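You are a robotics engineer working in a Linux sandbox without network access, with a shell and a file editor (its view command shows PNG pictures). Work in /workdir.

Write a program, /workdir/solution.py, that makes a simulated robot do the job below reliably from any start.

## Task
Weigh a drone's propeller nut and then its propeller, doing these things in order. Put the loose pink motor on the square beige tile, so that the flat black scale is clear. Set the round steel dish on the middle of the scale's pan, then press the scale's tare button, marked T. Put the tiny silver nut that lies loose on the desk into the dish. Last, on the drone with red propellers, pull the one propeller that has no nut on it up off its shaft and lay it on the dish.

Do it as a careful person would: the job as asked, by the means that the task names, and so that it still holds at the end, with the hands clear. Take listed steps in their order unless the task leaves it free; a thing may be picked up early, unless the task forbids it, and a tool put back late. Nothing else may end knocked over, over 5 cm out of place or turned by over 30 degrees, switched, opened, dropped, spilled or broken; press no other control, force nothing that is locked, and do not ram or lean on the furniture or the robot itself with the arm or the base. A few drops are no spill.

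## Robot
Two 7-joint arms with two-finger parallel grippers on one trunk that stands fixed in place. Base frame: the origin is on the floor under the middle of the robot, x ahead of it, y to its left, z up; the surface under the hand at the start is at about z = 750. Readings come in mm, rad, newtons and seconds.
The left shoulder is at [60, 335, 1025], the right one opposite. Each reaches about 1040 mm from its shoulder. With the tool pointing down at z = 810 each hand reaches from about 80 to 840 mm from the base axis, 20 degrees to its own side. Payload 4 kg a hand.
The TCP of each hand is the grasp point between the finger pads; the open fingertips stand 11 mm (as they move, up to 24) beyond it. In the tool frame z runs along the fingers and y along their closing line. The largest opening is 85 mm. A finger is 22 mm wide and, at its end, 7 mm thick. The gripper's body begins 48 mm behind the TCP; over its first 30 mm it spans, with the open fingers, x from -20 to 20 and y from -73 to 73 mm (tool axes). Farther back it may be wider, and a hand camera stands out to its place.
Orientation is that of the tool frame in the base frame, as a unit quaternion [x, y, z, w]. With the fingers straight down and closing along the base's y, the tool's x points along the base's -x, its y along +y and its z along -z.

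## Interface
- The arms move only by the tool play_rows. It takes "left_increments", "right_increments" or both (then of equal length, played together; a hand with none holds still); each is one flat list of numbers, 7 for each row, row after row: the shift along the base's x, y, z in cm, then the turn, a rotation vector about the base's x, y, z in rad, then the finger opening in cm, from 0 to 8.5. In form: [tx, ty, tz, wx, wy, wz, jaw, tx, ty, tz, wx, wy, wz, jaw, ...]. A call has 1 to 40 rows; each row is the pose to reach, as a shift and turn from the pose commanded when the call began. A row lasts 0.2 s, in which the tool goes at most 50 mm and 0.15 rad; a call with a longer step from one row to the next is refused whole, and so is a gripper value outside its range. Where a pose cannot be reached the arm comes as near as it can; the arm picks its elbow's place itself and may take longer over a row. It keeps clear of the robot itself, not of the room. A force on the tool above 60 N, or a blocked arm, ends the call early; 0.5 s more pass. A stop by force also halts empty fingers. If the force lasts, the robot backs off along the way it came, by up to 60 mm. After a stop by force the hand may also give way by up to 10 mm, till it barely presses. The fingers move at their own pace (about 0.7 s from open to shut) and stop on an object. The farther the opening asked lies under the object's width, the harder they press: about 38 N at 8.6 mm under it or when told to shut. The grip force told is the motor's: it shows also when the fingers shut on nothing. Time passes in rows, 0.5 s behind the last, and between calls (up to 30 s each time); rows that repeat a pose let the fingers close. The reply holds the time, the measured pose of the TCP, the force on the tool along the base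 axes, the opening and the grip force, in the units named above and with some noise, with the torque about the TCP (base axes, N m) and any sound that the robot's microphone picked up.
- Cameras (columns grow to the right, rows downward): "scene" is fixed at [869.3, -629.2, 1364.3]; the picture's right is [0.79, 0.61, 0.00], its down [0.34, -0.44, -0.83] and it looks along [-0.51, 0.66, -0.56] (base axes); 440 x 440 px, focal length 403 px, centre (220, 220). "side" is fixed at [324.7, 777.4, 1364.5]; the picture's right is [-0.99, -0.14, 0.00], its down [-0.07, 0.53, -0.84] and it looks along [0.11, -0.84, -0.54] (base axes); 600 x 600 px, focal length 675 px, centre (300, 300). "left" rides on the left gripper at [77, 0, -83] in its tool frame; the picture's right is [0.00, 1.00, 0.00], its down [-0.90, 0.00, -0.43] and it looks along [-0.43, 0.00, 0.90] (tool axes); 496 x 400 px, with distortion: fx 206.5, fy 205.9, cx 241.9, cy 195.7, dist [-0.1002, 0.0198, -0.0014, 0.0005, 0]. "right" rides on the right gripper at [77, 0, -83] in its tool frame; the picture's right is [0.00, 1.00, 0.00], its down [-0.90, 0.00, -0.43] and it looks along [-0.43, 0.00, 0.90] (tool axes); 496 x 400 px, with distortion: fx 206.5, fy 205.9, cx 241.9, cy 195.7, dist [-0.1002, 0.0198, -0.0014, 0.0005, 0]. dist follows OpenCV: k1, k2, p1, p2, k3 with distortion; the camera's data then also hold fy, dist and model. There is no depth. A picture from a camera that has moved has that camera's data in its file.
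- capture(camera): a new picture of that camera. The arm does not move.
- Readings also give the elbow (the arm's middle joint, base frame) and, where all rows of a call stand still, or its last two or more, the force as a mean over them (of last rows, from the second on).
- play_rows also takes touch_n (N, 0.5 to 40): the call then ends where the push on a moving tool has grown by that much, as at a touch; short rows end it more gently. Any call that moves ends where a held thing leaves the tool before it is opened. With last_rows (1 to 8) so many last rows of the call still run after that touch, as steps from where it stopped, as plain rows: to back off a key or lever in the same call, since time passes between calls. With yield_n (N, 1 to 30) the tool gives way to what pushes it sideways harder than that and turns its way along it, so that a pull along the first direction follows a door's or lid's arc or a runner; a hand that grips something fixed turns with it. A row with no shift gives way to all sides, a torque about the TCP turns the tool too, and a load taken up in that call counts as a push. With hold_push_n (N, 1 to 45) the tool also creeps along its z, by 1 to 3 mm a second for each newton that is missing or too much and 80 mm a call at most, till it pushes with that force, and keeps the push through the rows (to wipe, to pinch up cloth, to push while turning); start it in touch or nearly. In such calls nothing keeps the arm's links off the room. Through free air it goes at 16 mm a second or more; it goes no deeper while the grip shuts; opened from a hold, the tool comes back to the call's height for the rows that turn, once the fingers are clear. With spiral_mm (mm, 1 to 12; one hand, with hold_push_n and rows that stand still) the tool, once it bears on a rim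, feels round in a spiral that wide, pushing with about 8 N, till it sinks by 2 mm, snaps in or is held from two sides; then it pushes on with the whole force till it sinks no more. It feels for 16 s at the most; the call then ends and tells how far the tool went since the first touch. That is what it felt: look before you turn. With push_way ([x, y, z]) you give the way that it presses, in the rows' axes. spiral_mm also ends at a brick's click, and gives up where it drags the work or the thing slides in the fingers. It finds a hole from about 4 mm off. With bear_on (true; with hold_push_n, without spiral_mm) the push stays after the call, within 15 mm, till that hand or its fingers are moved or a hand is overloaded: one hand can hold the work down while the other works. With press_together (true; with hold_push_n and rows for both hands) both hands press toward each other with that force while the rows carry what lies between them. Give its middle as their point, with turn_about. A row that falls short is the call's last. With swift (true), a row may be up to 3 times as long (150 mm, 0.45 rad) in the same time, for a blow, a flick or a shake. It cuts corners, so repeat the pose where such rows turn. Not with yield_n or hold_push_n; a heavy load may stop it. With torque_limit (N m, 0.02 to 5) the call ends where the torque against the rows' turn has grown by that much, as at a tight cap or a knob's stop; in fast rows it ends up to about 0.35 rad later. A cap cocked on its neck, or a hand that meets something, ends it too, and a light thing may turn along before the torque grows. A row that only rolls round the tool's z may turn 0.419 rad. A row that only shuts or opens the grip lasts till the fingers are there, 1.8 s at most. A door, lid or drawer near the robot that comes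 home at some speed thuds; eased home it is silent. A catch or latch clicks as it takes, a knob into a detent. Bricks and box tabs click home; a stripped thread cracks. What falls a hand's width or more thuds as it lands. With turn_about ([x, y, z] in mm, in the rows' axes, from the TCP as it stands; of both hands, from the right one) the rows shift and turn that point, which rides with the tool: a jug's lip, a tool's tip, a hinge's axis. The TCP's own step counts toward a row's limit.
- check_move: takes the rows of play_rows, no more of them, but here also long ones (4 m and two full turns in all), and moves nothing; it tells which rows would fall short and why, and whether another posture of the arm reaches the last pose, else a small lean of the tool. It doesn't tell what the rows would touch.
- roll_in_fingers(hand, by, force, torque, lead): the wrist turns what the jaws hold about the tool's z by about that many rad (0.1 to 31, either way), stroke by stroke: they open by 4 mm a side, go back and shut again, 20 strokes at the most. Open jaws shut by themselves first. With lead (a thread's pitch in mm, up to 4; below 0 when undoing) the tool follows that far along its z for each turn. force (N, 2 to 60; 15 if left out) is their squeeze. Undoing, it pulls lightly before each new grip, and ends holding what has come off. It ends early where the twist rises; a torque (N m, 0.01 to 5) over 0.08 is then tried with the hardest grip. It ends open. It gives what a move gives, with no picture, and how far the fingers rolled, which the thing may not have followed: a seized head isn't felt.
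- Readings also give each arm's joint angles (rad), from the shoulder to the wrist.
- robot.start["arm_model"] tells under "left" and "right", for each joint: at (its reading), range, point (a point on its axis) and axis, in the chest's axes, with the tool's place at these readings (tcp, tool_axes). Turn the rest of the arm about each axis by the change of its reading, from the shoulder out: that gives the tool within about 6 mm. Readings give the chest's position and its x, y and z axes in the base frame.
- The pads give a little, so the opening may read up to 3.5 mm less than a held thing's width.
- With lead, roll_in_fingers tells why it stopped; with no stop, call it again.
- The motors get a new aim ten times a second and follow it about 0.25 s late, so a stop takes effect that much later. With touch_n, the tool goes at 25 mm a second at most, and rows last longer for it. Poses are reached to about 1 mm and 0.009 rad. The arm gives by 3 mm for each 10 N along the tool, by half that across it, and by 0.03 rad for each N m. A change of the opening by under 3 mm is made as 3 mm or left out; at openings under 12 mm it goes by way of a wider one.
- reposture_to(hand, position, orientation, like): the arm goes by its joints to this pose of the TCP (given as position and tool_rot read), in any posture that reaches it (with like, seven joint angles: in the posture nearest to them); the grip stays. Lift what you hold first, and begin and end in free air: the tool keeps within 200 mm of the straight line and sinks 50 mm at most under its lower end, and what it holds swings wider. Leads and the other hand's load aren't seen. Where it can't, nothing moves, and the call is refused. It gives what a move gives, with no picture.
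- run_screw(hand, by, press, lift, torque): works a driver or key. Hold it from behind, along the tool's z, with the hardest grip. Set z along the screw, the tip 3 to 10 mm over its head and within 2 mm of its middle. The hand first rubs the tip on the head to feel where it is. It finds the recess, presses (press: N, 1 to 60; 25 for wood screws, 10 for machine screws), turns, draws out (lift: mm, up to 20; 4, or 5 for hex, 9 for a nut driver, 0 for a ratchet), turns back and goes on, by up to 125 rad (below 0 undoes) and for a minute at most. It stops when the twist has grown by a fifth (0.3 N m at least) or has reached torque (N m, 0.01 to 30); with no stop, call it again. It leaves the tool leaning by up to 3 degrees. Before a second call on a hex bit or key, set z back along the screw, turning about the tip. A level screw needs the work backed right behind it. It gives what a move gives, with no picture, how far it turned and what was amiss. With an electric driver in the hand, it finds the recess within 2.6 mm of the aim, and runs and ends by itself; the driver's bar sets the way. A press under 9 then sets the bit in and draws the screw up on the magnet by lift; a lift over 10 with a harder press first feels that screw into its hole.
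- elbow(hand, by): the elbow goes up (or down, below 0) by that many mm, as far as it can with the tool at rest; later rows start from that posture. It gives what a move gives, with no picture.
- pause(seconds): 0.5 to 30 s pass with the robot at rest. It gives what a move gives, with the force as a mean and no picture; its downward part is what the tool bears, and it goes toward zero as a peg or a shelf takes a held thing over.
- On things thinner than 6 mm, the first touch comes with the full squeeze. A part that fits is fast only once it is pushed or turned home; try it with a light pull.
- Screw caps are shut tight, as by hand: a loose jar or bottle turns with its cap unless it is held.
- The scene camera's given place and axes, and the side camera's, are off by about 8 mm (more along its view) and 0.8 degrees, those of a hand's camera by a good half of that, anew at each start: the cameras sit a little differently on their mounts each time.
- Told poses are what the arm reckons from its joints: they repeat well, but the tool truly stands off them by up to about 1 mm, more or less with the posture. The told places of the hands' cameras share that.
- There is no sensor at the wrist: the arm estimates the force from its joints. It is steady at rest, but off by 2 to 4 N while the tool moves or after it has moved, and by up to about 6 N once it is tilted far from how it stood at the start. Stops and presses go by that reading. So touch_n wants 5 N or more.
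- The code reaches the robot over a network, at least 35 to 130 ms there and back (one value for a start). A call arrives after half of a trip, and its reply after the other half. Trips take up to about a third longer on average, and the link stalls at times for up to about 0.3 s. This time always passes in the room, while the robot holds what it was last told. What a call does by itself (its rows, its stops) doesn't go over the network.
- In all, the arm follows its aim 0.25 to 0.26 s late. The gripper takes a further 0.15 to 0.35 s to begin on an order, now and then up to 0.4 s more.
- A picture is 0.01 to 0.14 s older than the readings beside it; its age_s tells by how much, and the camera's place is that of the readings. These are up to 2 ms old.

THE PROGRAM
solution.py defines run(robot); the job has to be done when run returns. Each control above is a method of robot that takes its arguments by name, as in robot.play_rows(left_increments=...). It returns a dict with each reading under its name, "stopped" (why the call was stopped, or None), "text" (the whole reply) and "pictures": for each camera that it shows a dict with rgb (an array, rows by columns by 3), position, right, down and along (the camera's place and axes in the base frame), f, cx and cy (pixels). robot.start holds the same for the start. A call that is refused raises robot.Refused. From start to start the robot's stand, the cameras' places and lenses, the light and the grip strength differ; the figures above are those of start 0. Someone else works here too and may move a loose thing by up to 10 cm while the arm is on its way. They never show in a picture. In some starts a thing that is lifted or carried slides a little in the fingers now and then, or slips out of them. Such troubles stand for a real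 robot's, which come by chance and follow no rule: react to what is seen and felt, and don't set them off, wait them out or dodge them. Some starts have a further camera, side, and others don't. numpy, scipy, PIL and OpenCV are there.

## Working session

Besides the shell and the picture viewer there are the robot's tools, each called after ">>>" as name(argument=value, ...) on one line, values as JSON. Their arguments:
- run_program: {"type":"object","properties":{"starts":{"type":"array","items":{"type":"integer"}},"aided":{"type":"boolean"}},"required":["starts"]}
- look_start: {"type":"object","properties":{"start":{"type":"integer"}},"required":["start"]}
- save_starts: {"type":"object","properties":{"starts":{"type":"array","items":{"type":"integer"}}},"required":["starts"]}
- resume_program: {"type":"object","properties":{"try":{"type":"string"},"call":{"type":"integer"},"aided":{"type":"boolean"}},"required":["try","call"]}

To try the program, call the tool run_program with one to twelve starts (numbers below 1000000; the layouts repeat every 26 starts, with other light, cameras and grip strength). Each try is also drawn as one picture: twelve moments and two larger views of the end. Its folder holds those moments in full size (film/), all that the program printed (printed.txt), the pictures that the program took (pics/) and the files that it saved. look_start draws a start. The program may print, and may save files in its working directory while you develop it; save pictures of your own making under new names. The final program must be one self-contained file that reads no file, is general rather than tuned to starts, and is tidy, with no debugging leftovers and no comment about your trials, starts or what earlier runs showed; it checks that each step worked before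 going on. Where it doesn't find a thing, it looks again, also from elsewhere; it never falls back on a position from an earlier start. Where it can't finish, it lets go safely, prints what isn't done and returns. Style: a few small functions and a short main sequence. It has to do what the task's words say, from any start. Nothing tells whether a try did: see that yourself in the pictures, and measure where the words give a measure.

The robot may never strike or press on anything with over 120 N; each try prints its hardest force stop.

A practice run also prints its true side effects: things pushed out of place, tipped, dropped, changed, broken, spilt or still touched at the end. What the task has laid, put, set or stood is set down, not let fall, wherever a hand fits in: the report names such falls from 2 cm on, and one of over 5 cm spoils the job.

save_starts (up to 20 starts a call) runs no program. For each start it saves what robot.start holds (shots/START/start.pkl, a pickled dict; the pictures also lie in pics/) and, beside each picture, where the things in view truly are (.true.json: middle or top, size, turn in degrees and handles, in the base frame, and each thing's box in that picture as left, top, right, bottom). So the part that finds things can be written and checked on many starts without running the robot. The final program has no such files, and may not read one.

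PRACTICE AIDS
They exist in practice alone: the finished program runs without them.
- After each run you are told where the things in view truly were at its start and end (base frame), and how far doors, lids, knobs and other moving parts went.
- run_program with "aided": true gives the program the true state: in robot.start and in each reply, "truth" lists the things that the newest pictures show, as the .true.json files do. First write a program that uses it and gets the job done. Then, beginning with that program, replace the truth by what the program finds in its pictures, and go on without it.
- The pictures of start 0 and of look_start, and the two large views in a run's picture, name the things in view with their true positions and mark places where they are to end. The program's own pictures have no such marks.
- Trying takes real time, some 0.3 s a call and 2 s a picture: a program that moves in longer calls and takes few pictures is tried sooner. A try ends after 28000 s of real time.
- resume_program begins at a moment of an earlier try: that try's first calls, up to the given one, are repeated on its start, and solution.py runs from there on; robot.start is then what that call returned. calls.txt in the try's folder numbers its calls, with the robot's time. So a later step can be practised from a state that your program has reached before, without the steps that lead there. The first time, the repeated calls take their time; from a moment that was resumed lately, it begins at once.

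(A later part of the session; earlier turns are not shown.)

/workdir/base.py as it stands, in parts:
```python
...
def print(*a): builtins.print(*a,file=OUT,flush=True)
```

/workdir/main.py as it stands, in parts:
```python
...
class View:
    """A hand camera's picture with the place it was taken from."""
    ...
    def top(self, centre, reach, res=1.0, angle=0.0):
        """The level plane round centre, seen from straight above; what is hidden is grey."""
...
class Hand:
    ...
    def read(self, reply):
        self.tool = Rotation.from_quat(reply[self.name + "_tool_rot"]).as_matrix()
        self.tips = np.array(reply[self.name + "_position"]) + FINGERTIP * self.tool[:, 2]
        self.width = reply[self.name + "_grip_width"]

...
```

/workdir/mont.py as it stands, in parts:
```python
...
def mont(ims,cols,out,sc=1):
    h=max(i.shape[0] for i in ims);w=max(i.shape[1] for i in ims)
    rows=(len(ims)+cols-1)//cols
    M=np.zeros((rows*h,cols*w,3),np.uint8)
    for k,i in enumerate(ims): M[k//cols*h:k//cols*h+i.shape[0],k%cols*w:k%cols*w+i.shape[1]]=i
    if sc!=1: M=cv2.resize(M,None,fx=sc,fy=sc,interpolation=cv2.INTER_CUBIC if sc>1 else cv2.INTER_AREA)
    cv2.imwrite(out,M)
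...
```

```bash
cd /workdir && ls && cat main.py && cat dbg.py && cat collect.py && cat mont.py
```

```text
X.pkl
base.py
collect.py
dbg.py
exp.py
exp2.py
main.py
mont.py
pics
runs
sheet.py
shots
solution.py
start0
summ.py
t1.py
t2.py
t3.py
t4.py
v
vis0.py
"""Weigh a drone's propeller nut and then its propeller.

Lengths are in mm and angles in degrees, in the base frame. Things are found
with the hand cameras, which are first calibrated against the desk.
"""
import itertools
from collections import namedtuple
from dataclasses import dataclass
from typing import Callable

import cv2
import numpy as np
from scipy import ndimage
from scipy.optimize import least_squares
from scipy.spatial.transform import Rotation

UP = np.array([0.0, 0.0, 1.0])
DESK = 750.0
CLEAR = DESK + 90           # fingertips this high pass over the low things
FINGERTIP = 24.0            # beyond the TCP, with the fingers nearly shut
REACH_YAW, REACH_PITCH = 160, 28    # hand attitude that reaches the back of the desk
TRIES = 6

# Marks on the scale as (middle, size), from the middle of its pan.
DISPLAY = (-104, 0), (24, 60)
BUTTON = (-104, -55), (10, 10)
LOGO = (72, 0), (8, 42)
DISH_RADIUS, DISH_RIM, DISH_FLOOR, DISH_SLOPE = 41.5, 24, 7, 22

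# Fingertip places and attitudes from which the left hand surveys the desk.
SURVEY = [((470, 150, 990), (0, 15, 0)), ((430, 260, 960), (40, 0, -20)),
          ((560, 150, 1040), (80, 20, 20)), ((400, 200, 950), (120, 0, -15)),
          ((650, 60, 970), (160, 28, 0)), ((370, 170, 960), (160, 10, 0))]

Thing = namedtuple("Thing", "pos angle score")


class Unfinished(Exception):
    """A step of the job cannot be completed."""


# ---------------------------------------------------------------- geometry

def turned(angle, x, y=0.0):
    """The level vector (x, y), turned about the vertical."""
    return Rotation.from_euler("z", angle, degrees=True).apply([x, y, 0.0])


def apart(a, b):
    return float(np.linalg.norm((a - b)[:2]))


def attitude(yaw, pitch=0.0, roll=0.0):
    """Tool axes; at zero the fingers point down and the camera is on the robot's side."""
    turn = Rotation.from_euler("ZYX", [yaw, pitch, roll], degrees=True)
    return turn.as_matrix() @ np.diag([-1.0, 1.0, -1.0])


def meet(eye_a, ray_a, eye_b, ray_b):
    """Where rays a come nearest to rays b, and by how much they miss."""
    base, normal = eye_b - eye_a, np.cross(ray_a, ray_b)
    size = np.linalg.norm(normal, axis=-1) + 1e-9
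    depth = (np.cross(base, ray_b) * normal).sum(-1) / size ** 2
    return eye_a + ray_a * depth[..., None], abs(normal @ base) / size


# ---------------------------------------------------------------- cameras

class View:
    """A hand camera's picture with the place it was taken from."""

    def __init__(self, picture, hand):
        self.rgb = np.ascontiguousarray(picture["rgb"], np.uint8)
        self.lens = np.array([[picture["f"], 0, picture["cx"]],
                              [0, picture.get("fy", picture["f"]), picture["cy"]], [0, 0, 1]])
        self.dist = np.array(picture.get("dist", np.zeros(5)), float)
        self.tips, self.tool = hand.tips, hand.tool
        self.told_eye = hand.tips + hand.tool @ hand.mount
        self.told_axes = np.column_stack([picture[k] for k in ("right", "down", "along")])
        self.correct(hand.trim)
        colours = self.rgb.reshape(-1, 3).astype(np.float32)
        greys = colours[(np.ptp(colours, axis=1) < 0.22 * colours.max(1)) & (colours.min(1) > 40)]
        cast = greys.mean(0) if len(greys) else np.ones(3, np.float32)
        self.balanced = self.rgb * (cast.mean() / cast)

    def correct(self, trim):
        """Shift and turn the camera on its mount."""
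        self.eye = self.told_eye + self.told_axes @ trim[:3]
        self.axes = self.told_axes @ Rotation.from_rotvec(trim[3:], degrees=True).as_matrix()

    def top(self, centre, reach, res=1.0, angle=0.0):
        """The level plane round centre, seen from straight above; what is hidden is grey."""
        steps = np.arange(-round(reach / res), round(reach / res) + 1) * res
        rays = (centre - self.eye + steps[:, None, None] * turned(angle, 1)
                + steps[None, :, None] * turned(angle, 0, 1))
        x, y, z = np.moveaxis(rays @ self.axes, -1, 0).astype(np.float32)
        x, y = x / np.maximum(z, 1), y / np.maximum(z, 1)
        k1, k2, p1, p2, k3 = self.dist
        r = x * x + y * y
        gain = 1 + r * (k1 + r * (k2 + r * k3))
        col = (x * gain + 2 * p1 * x * y + p2 * (r + 2 * x * x)) * self.lens[0, 0] + self.lens[0, 2]
        row = (y * gain + 2 * p2 * x * y + p1 * (r + 2 * y * y)) * self.lens[1, 1] + self.lens[1, 2]
        past_fingers = np.cross(self.tool[:, 1], self.tips + 14 * self.tool[:, 0] - self.eye)
        row[rays @ past_fingers < 0] = -9
        return cv2.remap(self.balanced, col.astype(np.float32), row.astype(np.float32),
                         cv2.INTER_LINEAR, borderValue=(80, 80, 80))


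def matched_rays(views):
    """For each pair of views, the camera-frame rays to the desk features they share."""
    features = []
    for view in views:
        grey = cv2.cvtColor(view.rgb, cv2.COLOR_RGB2GRAY)
        keys, looks = cv2.SIFT_create(1500, contrastThreshold=0.02).detectAndCompute(grey, None)
        pixels = np.array([key.pt for key in keys]) - 0.25
        flat = cv2.undistortPoints(pixels[:, None], view.lens, view.dist)[:, 0]
        rays = np.c_[flat, np.ones(len(flat))]
        features.append((rays / np.linalg.norm(rays, axis=1, keepdims=True), looks))
    for i, j in itertools.combinations(range(len(views)), 2):
        pairs = cv2.BFMatcher().knnMatch(features[i][1], features[j][1], k=2)
        good = [best for best, second in pairs if best.distance < 0.8 * second.distance]
        a = features[i][0][[m.queryIdx for m in good]]
        b = features[j][0][[m.trainIdx for m in good]]
        points, miss = meet(views[i].eye, a @ views[i].axes.T, views[j].eye, b @ views[j].axes.T)
        keep = (miss < 20) & (abs(points[:, 2] - DESK) < 90)
        yield views[i], a[keep], views[j], b[keep]


def calibrate(views):
    """The correction of the camera's mount that makes the views agree."""
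    matches = list(matched_rays(views))
    spread = np.r_[4, 4, 4, 0.6, 0.6, 0.6, np.tile([0.25] * 3 + [0.07] * 3, len(views))]

    def misfit(trims, tolerance):
        for view, jitter in zip(views, trims[6:].reshape(-1, 6)):
            view.correct(trims[:6] + jitter)
        errors = []
        for one, a, other, b in matches:
            a, b, base = a @ one.axes.T, b @ other.axes.T, other.eye - one.eye
            lever = np.linalg.norm(np.c_[np.cross(a, base), np.cross(b, base)], axis=1)
            errors.append(np.cross(a, b) @ base / lever / tolerance)
        errors = np.concatenate(errors)
        return np.r_[np.sign(errors) * np.sqrt(np.log1p(errors ** 2)), trims / spread]

    trims = np.zeros(len(spread))
    for tolerance in (0.01, 0.002):
        trims = least_squares(misfit, trims, x_scale=spread, args=(tolerance,), max_nfev=30).x
    for view in views:
        view.correct(trims[:6])
    return trims[:6]


# ---------------------------------------------------------------- the hands

class Hand:
    """One arm, moved by the place of its fingertips."""

    def __init__(self, robot, name):
        self.robot, self.name = robot, name
        self.side = 1 if name == "left" else -1
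        self.read(robot.start)
        self.jaw, self.trim, self.views = 85.0, np.zeros(6), []
        self.mount = (robot.start["pictures"][name]["position"] - self.tips) @ self.tool

    def read(self, reply):
        self.tool = Rotation.from_quat(reply[self.name + "_tool_rot"]).as_matrix()
        self.tips = np.array(reply[self.name + "_position"]) + FINGERTIP * self.tool[:, 2]
        self.width = reply[self.name + "_grip_width"]

    def move(self, tips, tool=None, step=40.0, rest=0, **options):
        """Go in a straight line, step mm a row; True unless the move was stopped."""
        tool = self.tool if tool is None else tool
        shift = tips - self.tips - FINGERTIP * (tool - self.tool)[:, 2]
        turn = Rotation.from_matrix(tool @ self.tool.T).as_rotvec()
        count = max(np.linalg.norm(shift) / step, np.linalg.norm(turn) / 0.13)
        count = min(int(count) + 1, 40 - rest)
        shares = np.minimum(np.arange(1, count + rest + 1) / count, 1)
        options[self.name + "_increments"] = [
            float(v) for share in shares for v in (*shift * share / 10, *turn * share, self.jaw / 10)]
        reply = self.robot.play_rows(**options)
        self.read(reply)
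        return not reply["stopped"]

    def touch(self, tips, tool=None, force=5.0):
        """Creep toward a place; True if something was met on the way."""
        return not self.move(tips, tool, step=1.5, touch_n=force)

    def grip(self, jaw):
        self.jaw = jaw
        self.move(self.tips, rest=2)

    def travel(self, tips, tool):
        """Go up, across and gently down; True if nothing was in the way."""
        level = max(self.tips[2], tips[2], CLEAR)
        if level > self.tips[2] + 3:
            self.move(np.r_[self.tips[:2], level])
        free = self.move(np.r_[tips[:2], level], tool, rest=1)
        if free and level > tips[2] + 3:
            free = self.move(tips, tool, rest=1, touch_n=12)
        return free

    def park(self):
        self.travel(np.array([400, 400 * self.side, DESK + 250]), attitude(120 * self.side))

    def look(self):
        return View(self.robot.capture(camera=self.name)["pictures"][self.name], self)

    def look_down(self, spot, height, aslant=0.0):
        """A picture from above a spot, or aslant of it, with the hand on the robot's side."""
        far, yaw = spot[0] > 520, REACH_YAW * self.side
        tool = attitude(yaw, REACH_PITCH if far else 0)
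        eye = spot + height * (UP + turned(yaw, aslant if far else -aslant))
        self.travel(eye - tool @ self.mount, tool)
        return self.look()

    def survey(self):
        """Picture the desk from several sides and calibrate the camera on those views."""
        for (x, y, z), (yaw, pitch, roll) in SURVEY:
            tool = attitude(yaw * self.side, pitch, roll * self.side)
            self.move(np.array([x, y * self.side, z]), tool, rest=1)
            self.views.append(self.look())
        self.trim = calibrate(self.views)


# ---- development logging
import pickle as _pk
_LOG=[]; _OUT=open('out.txt','w'); _LAST={}
np.set_printoptions(precision=1,suppress=True,linewidth=200)
def _p(*a): print(*a,file=_OUT,flush=True)
_NAMES={'spare 2306 motor':'motor','parts dish':'dish','propeller nut':'nut','red nose starboard propeller':'prop','kitchen scale pan':'pan','ceramic charging tile':'tile','red drone nose starboard motor':'shaft'}
def _truth(r):
    for t in r.get('truth',[]):
        n=_NAMES.get(t['name']);c=t.get('centre',t.get('top'))
        if not n or (n=='nut' and c[2]>790 and c[1]<-190): continue
        s=(c,t.get('yaw'),t.get('tilt'))
        if _LAST.get(n)!=s: _LAST[n]=s;_p('      TRUE',n,*s)
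class _Spy:
    def __init__(s,r): s.r=r;s.start=r.start;s.Refused=r.Refused;s.n=0;_truth(r.start)
    def __getattr__(s,name):
        def f(**k):
            r=getattr(s.r,name)(**k);s.n+=1;s.last=r
            if name=='play_rows':
                h='left' if 'left_increments' in k else 'right'
                _p(' ',s.n,h[0],r['time_s'],r[h+'_position'],'d',np.array(k[h+'_increments'][-7:-4])*10,'w',r[h+'_grip_width'],r[h+'_finger_force'],'Fz',r[h+'_wrist_force'][2],*[l[:75] for l in r['text'].split('\n') if not l.startswith(('left_','right_','chest','time_s','left joints','right joints'))])
            _truth(r)
            return r
        return f
_look=Hand.look
def _look2(s,tag=''):
    v=_look(s);r=s.robot.last
    _LOG.append(dict(pic=r['pictures'][s.name],tips=s.tips,tool=s.tool,mount=s.mount,trim=s.trim,name=s.name,truth=r.get('truth'),tag=tag));_p('  look',len(_LOG)-1,v.eye)
    return v
Hand.look=_look2
_run=run
def run(robot):
    try: _run(_Spy(robot))
    finally: _pk.dump(_LOG,open('log.pkl','wb'))
def run(robot):
    T={t['name']:np.array(t.get('centre',t.get('top'))) for t in robot.start['truth'][::-1]}
    L,R=Hand(robot,'left'),Hand(robot,'right')
    def two(H,p,h,tag):
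        for a in (0,.35): H.look_down(p,h,a);_LOG[-1]['tag']=tag
    R.park();L.survey();_p('trim',L.trim)
    pan=T['kitchen scale pan']
    two(L,T['ceramic charging tile'],320,'tile');two(L,pan,230,'scale');two(L,T['parts dish']+12*UP,220,'dish')
    L.park();R.survey();_p('trim',R.trim)
    hub=T['red drone nose starboard motor']+10*UP
    two(R,T['propeller nut'],190,'nut');two(R,hub,165,'prop')
    for d in ([132,-22,0],[-27,-172,0],[105,-194,0]): R.look_down(hub+d,165);_LOG[-1]['tag']='nutted'
    R.park()
import sys,cv2,numpy as np
def mont(ims,cols,out,sc=1):
    h=max(i.shape[0] for i in ims);w=max(i.shape[1] for i in ims)
    rows=(len(ims)+cols-1)//cols
    M=np.zeros((rows*h,cols*w,3),np.uint8)
    for k,i in enumerate(ims): M[k//cols*h:k//cols*h+i.shape[0],k%cols*w:k%cols*w+i.shape[1]]=i
    if sc!=1: M=cv2.resize(M,None,fx=sc,fy=sc,interpolation=cv2.INTER_CUBIC if sc>1 else cv2.INTER_AREA)
    cv2.imwrite(out,M)
if __name__=='__main__':
    mont([cv2.imread(f) for f in sys.argv[4:]],int(sys.argv[2]),sys.argv[1],float(sys.argv[3]))
```

```bash
cd /workdir && ls runs runs/009_start8 runs/009_start8/pics | head -120; cat runs/009_start8/out.txt | head -60; cat base.py | head -150
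```

```text
runs:
003_start0
004_start0
005_start1
006_start1
007_start1
008_start2
008_start3
008_start4
008_start5
008_start6
008_start7
009_start10
009_start11
009_start8
009_start9

runs/009_start8:
calls.txt
film
film.png
log.pkl
out.txt
pics
printed.txt
solution.py

runs/009_start8/pics:
000_left.json
000_left.png
000_right.json
000_right.png
000_scene.json
000_scene.png
000_side.json
000_side.png
005_left.json
005_left.png
007_left.json
007_left.png
010_left.json
010_left.png
012_left.json
012_left.png
015_left.json
015_left.png
017_left.json
017_left.png
021_left.json
021_left.png
023_left.json
023_left.png
027_left.json
027_left.png
029_left.json
029_left.png
033_left.json
033_left.png
035_left.json
035_left.png
040_right.json
040_right.png
043_right.json
043_right.png
045_right.json
045_right.png
048_right.json
048_right.png
050_right.json
050_right.png
052_right.json
052_right.png
057_right.json
057_right.png
059_right.json
059_right.png
062_right.json
062_right.png
065_right.json
065_right.png
067_right.json
067_right.png
069_right.json
069_right.png
072_right.json
072_right.png
      TRUE motor [390.0, 100.0, 774.0] -90.0 0
      TRUE tile [750.0, 40.0, 756.0] -90.0 None
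      TRUE dish [380.0, 290.0, 762.0] -90.0 0
      TRUE pan [398.0, 100.0, 768.0] -90.0 None
      TRUE nut [410.0, -50.0, 754.0] -90.0 0
      TRUE shaft [365.0, -191.0, 776.0] None None
  1 r 1.0 [517.3, -165.1, 1024.4] d [ 0.   0.  49.1] w 85.1 0.1 Fz -1.5
  2 r 5.1 [400.7, -399.9, 1023.8] d [-117.3 -234.9   -0.4] w 85.1 0.0 Fz -1.1
  3 l 6.5 [476.0, 150.1, 1013.2] d [-29.9 -48.3  29. ] w 85.1 0.1 Fz 1.8
  look 0 [ 421.6  149.4 1114.5]
  5 l 8.7 [424.6, 266.2, 982.5] d [-51.3 116.2 -30.6] w 85.1 0.0 Fz 1.6
  look 1 [ 345.5  237.7 1060.9]
  7 l 11.3 [569.3, 156.3, 1060.8] d [ 144.8 -110.    78.7] w 85.1 0.1 Fz 0.8
  look 2 [ 589.6  104.3 1161.4]
  9 l 14.1 [394.1, 197.1, 974.0] d [-174.7   40.6  -87.6] w 85.1 0.1 Fz 0.6
  look 3 [ 414.   118.1 1055.2]
  11 l 16.4 [639.9, 63.9, 990.4] d [ 245.3 -133.2   17.2] w 85.1 0.1 Fz 0.8
  look 4 [ 668.9   54.3 1101.3]
  13 l 18.8 [366.1, 171.7, 983.7] d [-273.8  107.5   -6.8] w 85.1 0.1 Fz 1.2
  look 5 [ 425.3  149.7 1079.8]
trim [ 2.5  3.4  1.8  0.3  0.1 -0.4]
  15 l 22.6 [721.3, 49.9, 982.1] d [ 355.3 -121.5   -2.4] w 85.1 0.1 Fz 1.6
      TRUE tile [750.0, 40.0, 753.0] -90.0 0
  16 l 24.0 [721.7, 50.4, 964.7] d [  0.1   0.3 -17. ] w 85.1 0.2 Fz 2.0
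      TRUE tile [750.0, 40.0, 756.0] -90.0 None
      TRUE tile [750.0, 40.0, 753.0] -90.0 0
      TRUE tile [750.0, 40.0, 756.0] -90.0 None
      TRUE tile [750.0, 40.0, 753.0] -90.0 0
  look 6 [ 745.8   39.4 1073.9]
  18 l 25.4 [615.7, 88.1, 965.4] d [-105.6   38.1    0.4] w 85.1 0.1 Fz 1.6
      TRUE tile [750.0, 40.0, 756.0] -90.0 None
  look 7 [ 640.3   76.4 1074.4]
  20 l 27.9 [324.3, 126.8, 968.1] d [-291.9   38.7    2.8] w 85.1 0.2 Fz 2.4
  21 l 30.8 [323.6, 127.6, 913.8] d [ -0.5  -0.  -53.8] w 85.1 0.0 Fz 0.7
  look 8 [393.5  99.8 997.2]
  23 l 32.2 [399.5, 98.6, 914.8] d [ 75.8 -28.4   0.5] w 85.1 0.1 Fz 0.3
  look 9 [469.4  70.8 998.2]
  25 l 34.2 [305.1, 317.1, 915.0] d [-93.7 218.2   0. ] w 85.1 0.1 Fz 2.0
  26 l 35.2 [306.1, 316.8, 909.7] d [ 0.7 -0.3 -4.7] w 85.1 0.1 Fz 0.4
  look 10 [376.  289.  993.1]
  28 l 36.4 [378.5, 289.8, 910.0] d [ 72.  -26.4   0.6] w 85.1 0.0 Fz 0.7
  look 11 [448.  261.5 993.5]
  30 l 37.6 [377.7, 289.4, 1024.3] d [  0.   0. 114.] w 85.1 0.1 Fz -0.2
  31 l 39.6 [400.4, 400.9, 1024.2] d [ 22.3 110.6  -0.3] w 85.1 0.0 Fz 1.8
  32 r 43.7 [476.3, -149.8, 1012.8] d [ 75.5 249.9 -10.6] w 85.1 0.1 Fz 1.2
      TRUE prop [358.0, -200.0, 786.0] -90.0 0
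  look 12 [ 423.9 -148.5 1111.9]
  34 r 45.9 [424.5, -266.8, 983.2] d [ -51.6 -116.5  -30.2] w 85.1 0.0 Fz -0.3
  look 13 [ 348.7 -237.4 1060.5]
  36 r 48.9 [569.2, -155.2, 1060.1] d [144.9 110.6  78. ] w 85.1 0.1 Fz 1.5
  look 14 [ 590.6 -105.2 1158.2]
  38 r 51.8 [394.9, -197.4, 974.1] d [-174.6  -41.7  -86.9] w 85.1 0.0 Fz -1.1
  look 15 [ 416.  -121.5 1053.9]
  40 r 54.0 [640.1, -63.9, 991.0] d [244.5 133.5  17.1] w 85.1 0.0 Fz -0.5
      TRUE tile [750.0, 40.0, 753.0] -90.0 0
      TRUE tile [750.0, 40.0, 756.0] -90.0 None
      TRUE tile [750.0, 40.0, 753.0] -90.0 0
  look 16 [ 668.   -55.8 1099.3]
  42 r 56.4 [365.2, -171.4, 983.6] d [-274.  -107.5   -7.4] w 85.1 0.0 Fz -0.5
      TRUE tile [750.0, 40.0, 756.0] -90.0 None
import pickle
import numpy as np, cv2
from scipy.spatial.transform import Rotation as Rot
np.set_printoptions(precision=2, suppress=True, linewidth=200)
DOWN = np.diag([-1.0, 1.0, -1.0])
LOG=[]
def attitude(yaw=0.0, pitch=0.0, roll=0.0):
    """pitch>0: fingers lean to the camera's side, camera looks more straight down"""
    return Rot.from_euler('ZYX', [yaw, pitch, roll], degrees=True).as_matrix() @ DOWN
class Hand:
    def __init__(s, robot, name):
        s.robot, s.name = robot, name; s.jaw=85.; s.read(robot.start)
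    def read(s, r):
        s.r=r
        s.pos=np.array(r[s.name+'_position']); s.rot=Rot.from_quat(r[s.name+'_tool_rot']).as_matrix()
        s.width=r[s.name+'_grip_width']; s.force=np.array(r[s.name+'_wrist_force'])
        return r
    def move(s, pos=None, rot=None, jaw=None, step=40., hold=0, **kw):
        pos=s.pos if pos is None else np.array(pos,float); rot=s.rot if rot is None else rot
        if jaw is not None: s.jaw=jaw
        d=pos-s.pos; w=Rot.from_matrix(rot@s.rot.T).as_rotvec()
        n=int(min(40-hold,max(1,np.ceil(np.linalg.norm(d)/step),np.ceil(np.linalg.norm(w)/.13))))
        rows=[[*(d*k/n/10),*(w*k/n),s.jaw/10] for k in list(range(1,n+1))+[n]*hold]
        r=s.read(s.robot.play_rows(**{s.name+'_increments':[float(v) for row in rows for v in row]},**kw))
        print(s.name,'t',r['time_s'],'to',pos,'err',s.pos-pos,'w',s.width,r[s.name+'_finger_force'],'F',s.force,r['stopped'],[l for l in r['text'].split('\n') if not l.startswith(('left_','right_','chest','time_s','left joints','right joints'))])
        return r
    def look(s,tag='',cam=None):
        r=s.robot.capture(camera=cam or s.name); LOG.append((tag,s.name,r,s.r)); return r
    def view(s,target,dist,yaw=0,pitch=25,roll=0,tag=''):
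        R=attitude(yaw,pitch,roll)
        along=R@np.array([-.43,0,.903]); up=R@np.array([.903,0,.43])
        d=along+0.2*up; d/=np.linalg.norm(d)
        s.move(np.array(target)-d*dist-R@np.array([77,0,-83.]),R,hold=1)
        return s.look(tag)
def truth(r):
    T={}
    for t in r['truth']:
        T.setdefault(t['name'],t)
    return T
def save():
    pickle.dump(LOG,open('log.pkl','wb'))
UP=np.array([0,0,1.])
def tip(w): return 10.2+57.15*(np.sqrt(1-((w/2-5)/57.15)**2)-.755)
def at(p,R,w): return np.array(p,float)-R[:,2]*tip(w)
def show(r,*names):
    for t in r['truth']:
        if t['name'] in names: print('    TRUE',{k:v for k,v in t.items() if k in('name','centre','yaw','tilt','foot_top_z','now')})
def settle(H,p,A,**kw):
    H.move(p,A,**kw)
    for _ in range(3):
        if np.linalg.norm(H.pos-p)<.45: break
        H.move(p,A)
import builtins
OUT=open('out.txt','w')
def print(*a): builtins.print(*a,file=OUT,flush=True)
```

```bash
cd /workdir && grep trim runs/009*/out.txt; cat > ld.py <<'E'
import pickle,types,numpy as np,cv2,glob,sys,importlib
from mont import mont
np.set_printoptions(precision=1,suppress=True,linewidth=200)
import main as M
from main import *
NAMES={'spare 2306 motor':'motor','parts dish':'dish','propeller nut':'nut','red nose starboard propeller':'prop','kitchen scale pan':'pan','ceramic charging tile':'tile','red drone nose starboard motor':'shaft'}
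def load(d):
    L=pickle.load(open(d+'/log.pkl','rb'));tr={}
    for e in L: tr[e['name']]=e['trim']
    V=[];T={}
    for e in L:
        v=View(e['pic'],types.SimpleNamespace(tips=e['tips'],tool=e['tool'],mount=e['mount'],trim=tr[e['name']],width=e.get('width',85)))
        v.tag=e['tag'];v.name=e['name'];T=dict(T)
        for t in (e['truth'] or [])[::-1]:
            n=NAMES.get(t['name']);c=t.get('centre',t.get('top'))
            if not n or (n=='nut' and c[2]>790 and c[1]<-140): continue
            T[n]=np.array(c,float)
        v.T=T;V.append(v)
    for v in V[::-1]:
        for k in T: v.T.setdefault(k,T[k])
        T=v.T
    return V
def bgr(im,size=None):
    im=np.clip(im,0,255).astype(np.uint8)
    if im.ndim==2: im=np.dstack([im]*3)
    im=np.ascontiguousarray(im[...,::-1])
    return im if size is None else cv2.resize(im,(size,size),interpolation=cv2.INTER_CUBIC)
E
cat > t5.py <<'E'
from ld import *
V=load('runs/009_start9')
mont([bgr(v.rgb) for v in V],5,'v/a.png',.75)
E
python3 t5.py
```

```text
runs/009_start10/out.txt:trim [-3.5  7.8  7.3 -0.1  0.1  0. ]
runs/009_start10/out.txt:trim [-0.5 -2.6 -0.1 -0.2 -0.2  0.1]
runs/009_start11/out.txt:trim [ 0.6  0.6  0.4  0.3  0.1 -0.2]
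runs/009_start11/out.txt:trim [-4.3  6.5 -5.9 -0.1  0.   0.1]
runs/009_start8/out.txt:trim [ 2.5  3.4  1.8  0.3  0.1 -0.4]
runs/009_start8/out.txt:trim [-1.7  1.   8.9 -0.2  0.4  0.1]
runs/009_start9/out.txt:trim [ 4.5  0.4  4.5  0.4 -0.2 -0.6]
runs/009_start9/out.txt:trim [ 1.5  6.1 -4.1  0.1  0.2  0.2]
```

View /workdir/v/a.png

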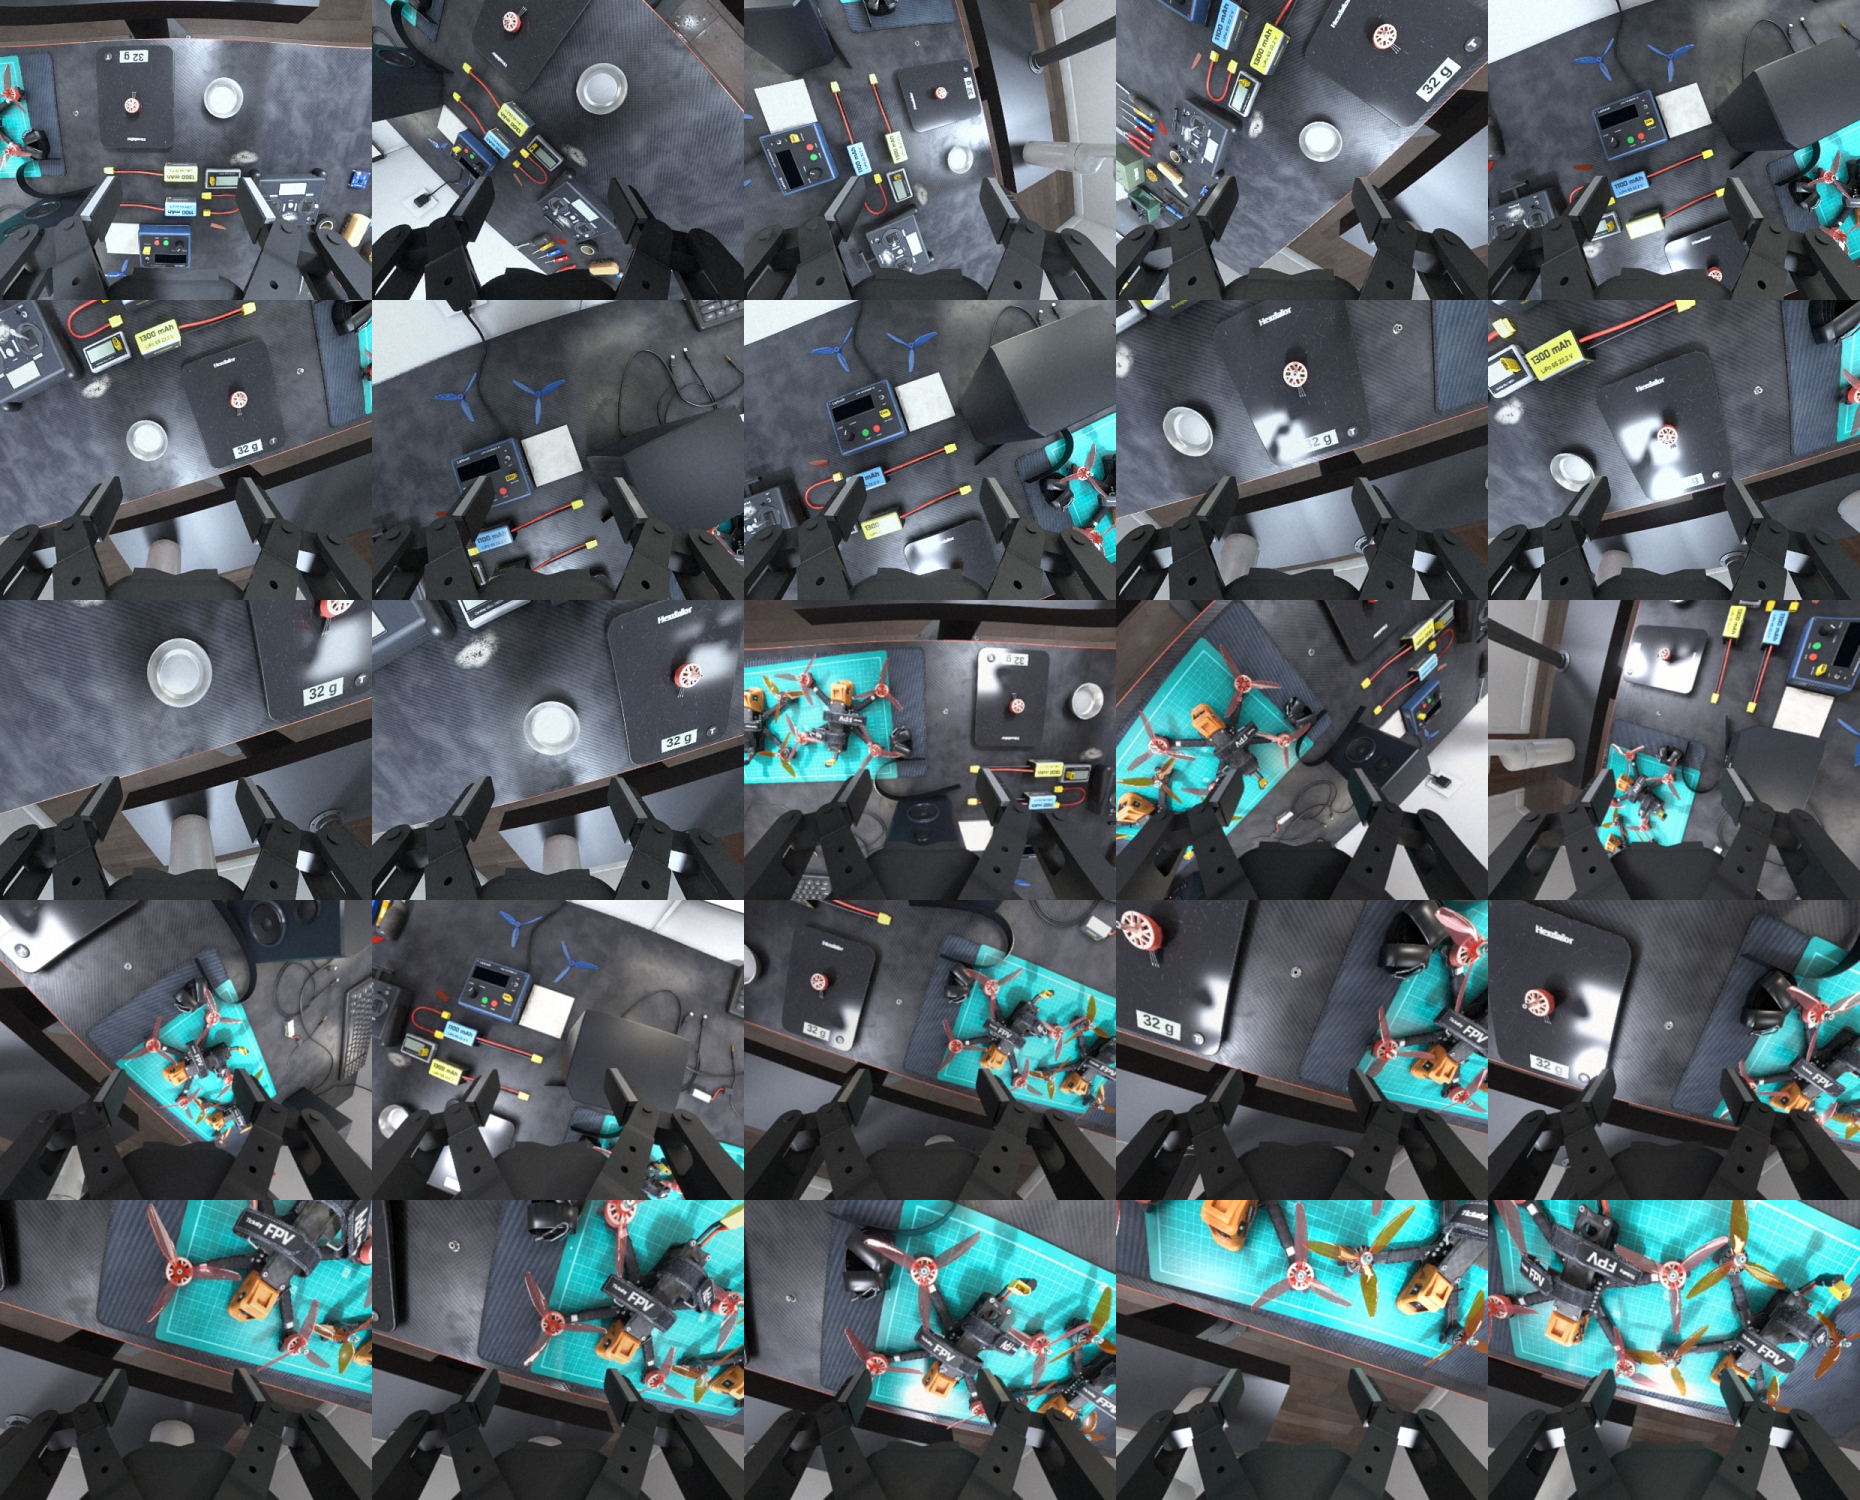

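```bash
cd /workdir && cat > t5.py <<'E'
from ld import *
ims=[]
for s in (8,9,10,11):
    V=load(f'runs/009_start{s}');T=V[0].T
    def add(i,p,z,r,res): ims.append(bgr(V[i].top(np.r_[p[:2],z],r,res),190))
    add(6,T['tile'],756,90,1);add(8,T['pan'],768,140,1);add(9,T['pan'],768,140,1);add(8,T['motor']+[8,0,0],789,30,.5);add(9,T['motor']+[8,0,0],789,30,.5)
    add(10,T['dish'],774,60,.5);add(11,T['dish'],774,60,.5);add(18,T['nut'],754,20,.25);add(19,T['nut'],754,20,.25)
    add(20,T['shaft'],790,70,.5);add(21,T['shaft'],790,70,.5);add(20,T['shaft'],790,20,.25);add(21,T['shaft'],790,20,.25)
    for i,d in zip((22,23,24),([132,-22,0],[-27,-172,0],[105,-194,0])): add(i,T['shaft']+d,790,20,.25)
    add(12,T['shaft'],790,70,.5);add(17,T['nut'],754,20,.25)
mont(ims,9,'v/a.png')
E
python3 t5.py
```

```text
(no output)
```

View /workdir/v/a.png

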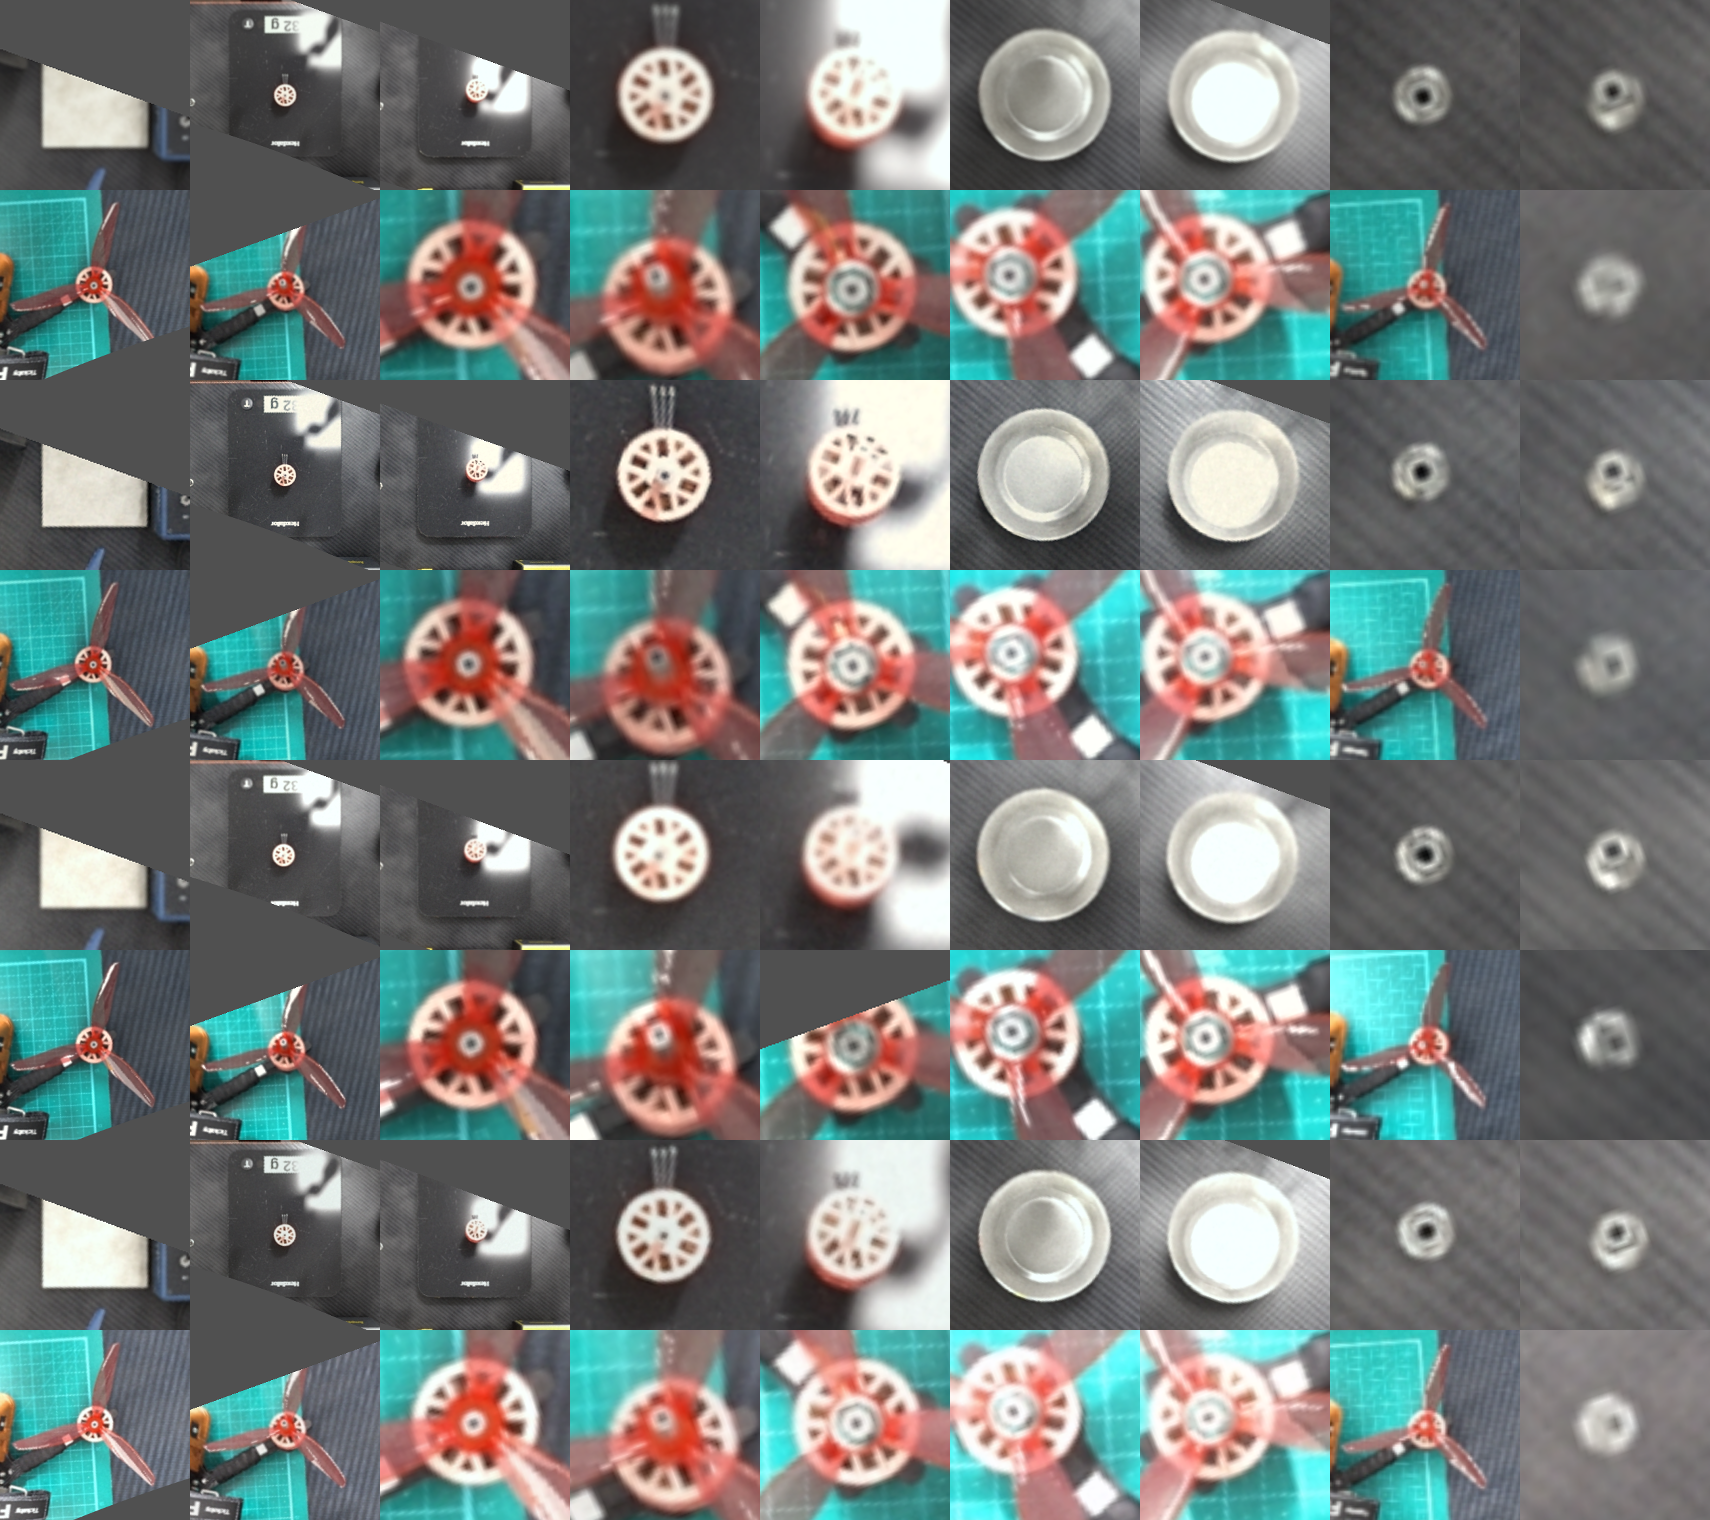

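```bash
cd /workdir && python3 - <<'E'
s=open('main.py').read()
old=s[s.index("    def top(self"):s.index("def matched_rays")]
new='''    def colours(self, points):
        """The colours seen at a grid of points; NaN outside the picture and behind the hand."""
        rays = (points - self.eye).astype(np.float32)
        x, y, z = np.moveaxis(rays @ self.axes, -1, 0)
        x, y = x / np.maximum(z, 1), y / np.maximum(z, 1)
        k1, k2, p1, p2, k3 = self.dist
        r = x * x + y * y
        gain = 1 + r * (k1 + r * (k2 + r * k3))
        col = (x * gain + 2 * p1 * x * y + p2 * (r + 2 * x * x)) * self.lens[0, 0] + self.lens[0, 2]
        row = (y * gain + 2 * p2 * x * y + p1 * (r + 2 * y * y)) * self.lens[1, 1] + self.lens[1, 2]
        eye, rays = (self.eye - self.tips) @ self.tool, rays @ self.tool
        at_hand = eye + rays * (14 - eye[0]) / np.minimum(rays[..., :1], -1e-3)
        behind_finger = (at_hand[..., 2] < 0) & (abs(at_hand[..., 1]) > 0.3 * self.width)
        row[behind_finger | (at_hand[..., 2] < -58)] = -9
        return cv2.remap(self.balanced, col.astype(np.float32), row.astype(np.float32),
                         cv2.INTER_LINEAR, borderValue=(np.nan,) * 3)


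'''
s=s.replace(old,new).replace("self.tips, self.tool = hand.tips, hand.tool\n","self.tips, self.tool, self.width = hand.tips, hand.tool, hand.width\n")
open('main.py','w').write(s)
E
cat > t5.py <<'E'
from ld import *
import warnings,time;warnings.simplefilter('ignore')
def top(views,c,reach,res):
    st=np.arange(-round(reach/res),round(reach/res)+1)*res
    P=c+np.dstack(np.meshgrid(st,st,[0],indexing='ij'))
    return np.ma.median(np.ma.masked_invalid([v.colours(P) for v in views]),axis=0).filled(80)
V=load('runs/009_start10')
t=time.time()
ims=[bgr(top(V[a:a+6],np.array([550,0,z]),460,1)) for a,z in ((0,768),(0,789),(12,754),(12,790))]
print(time.time()-t)
mont([i[100:-100] for i in ims],2,'v/a.png')
E
python3 t5.py
```

```text
3.710838794708252
```

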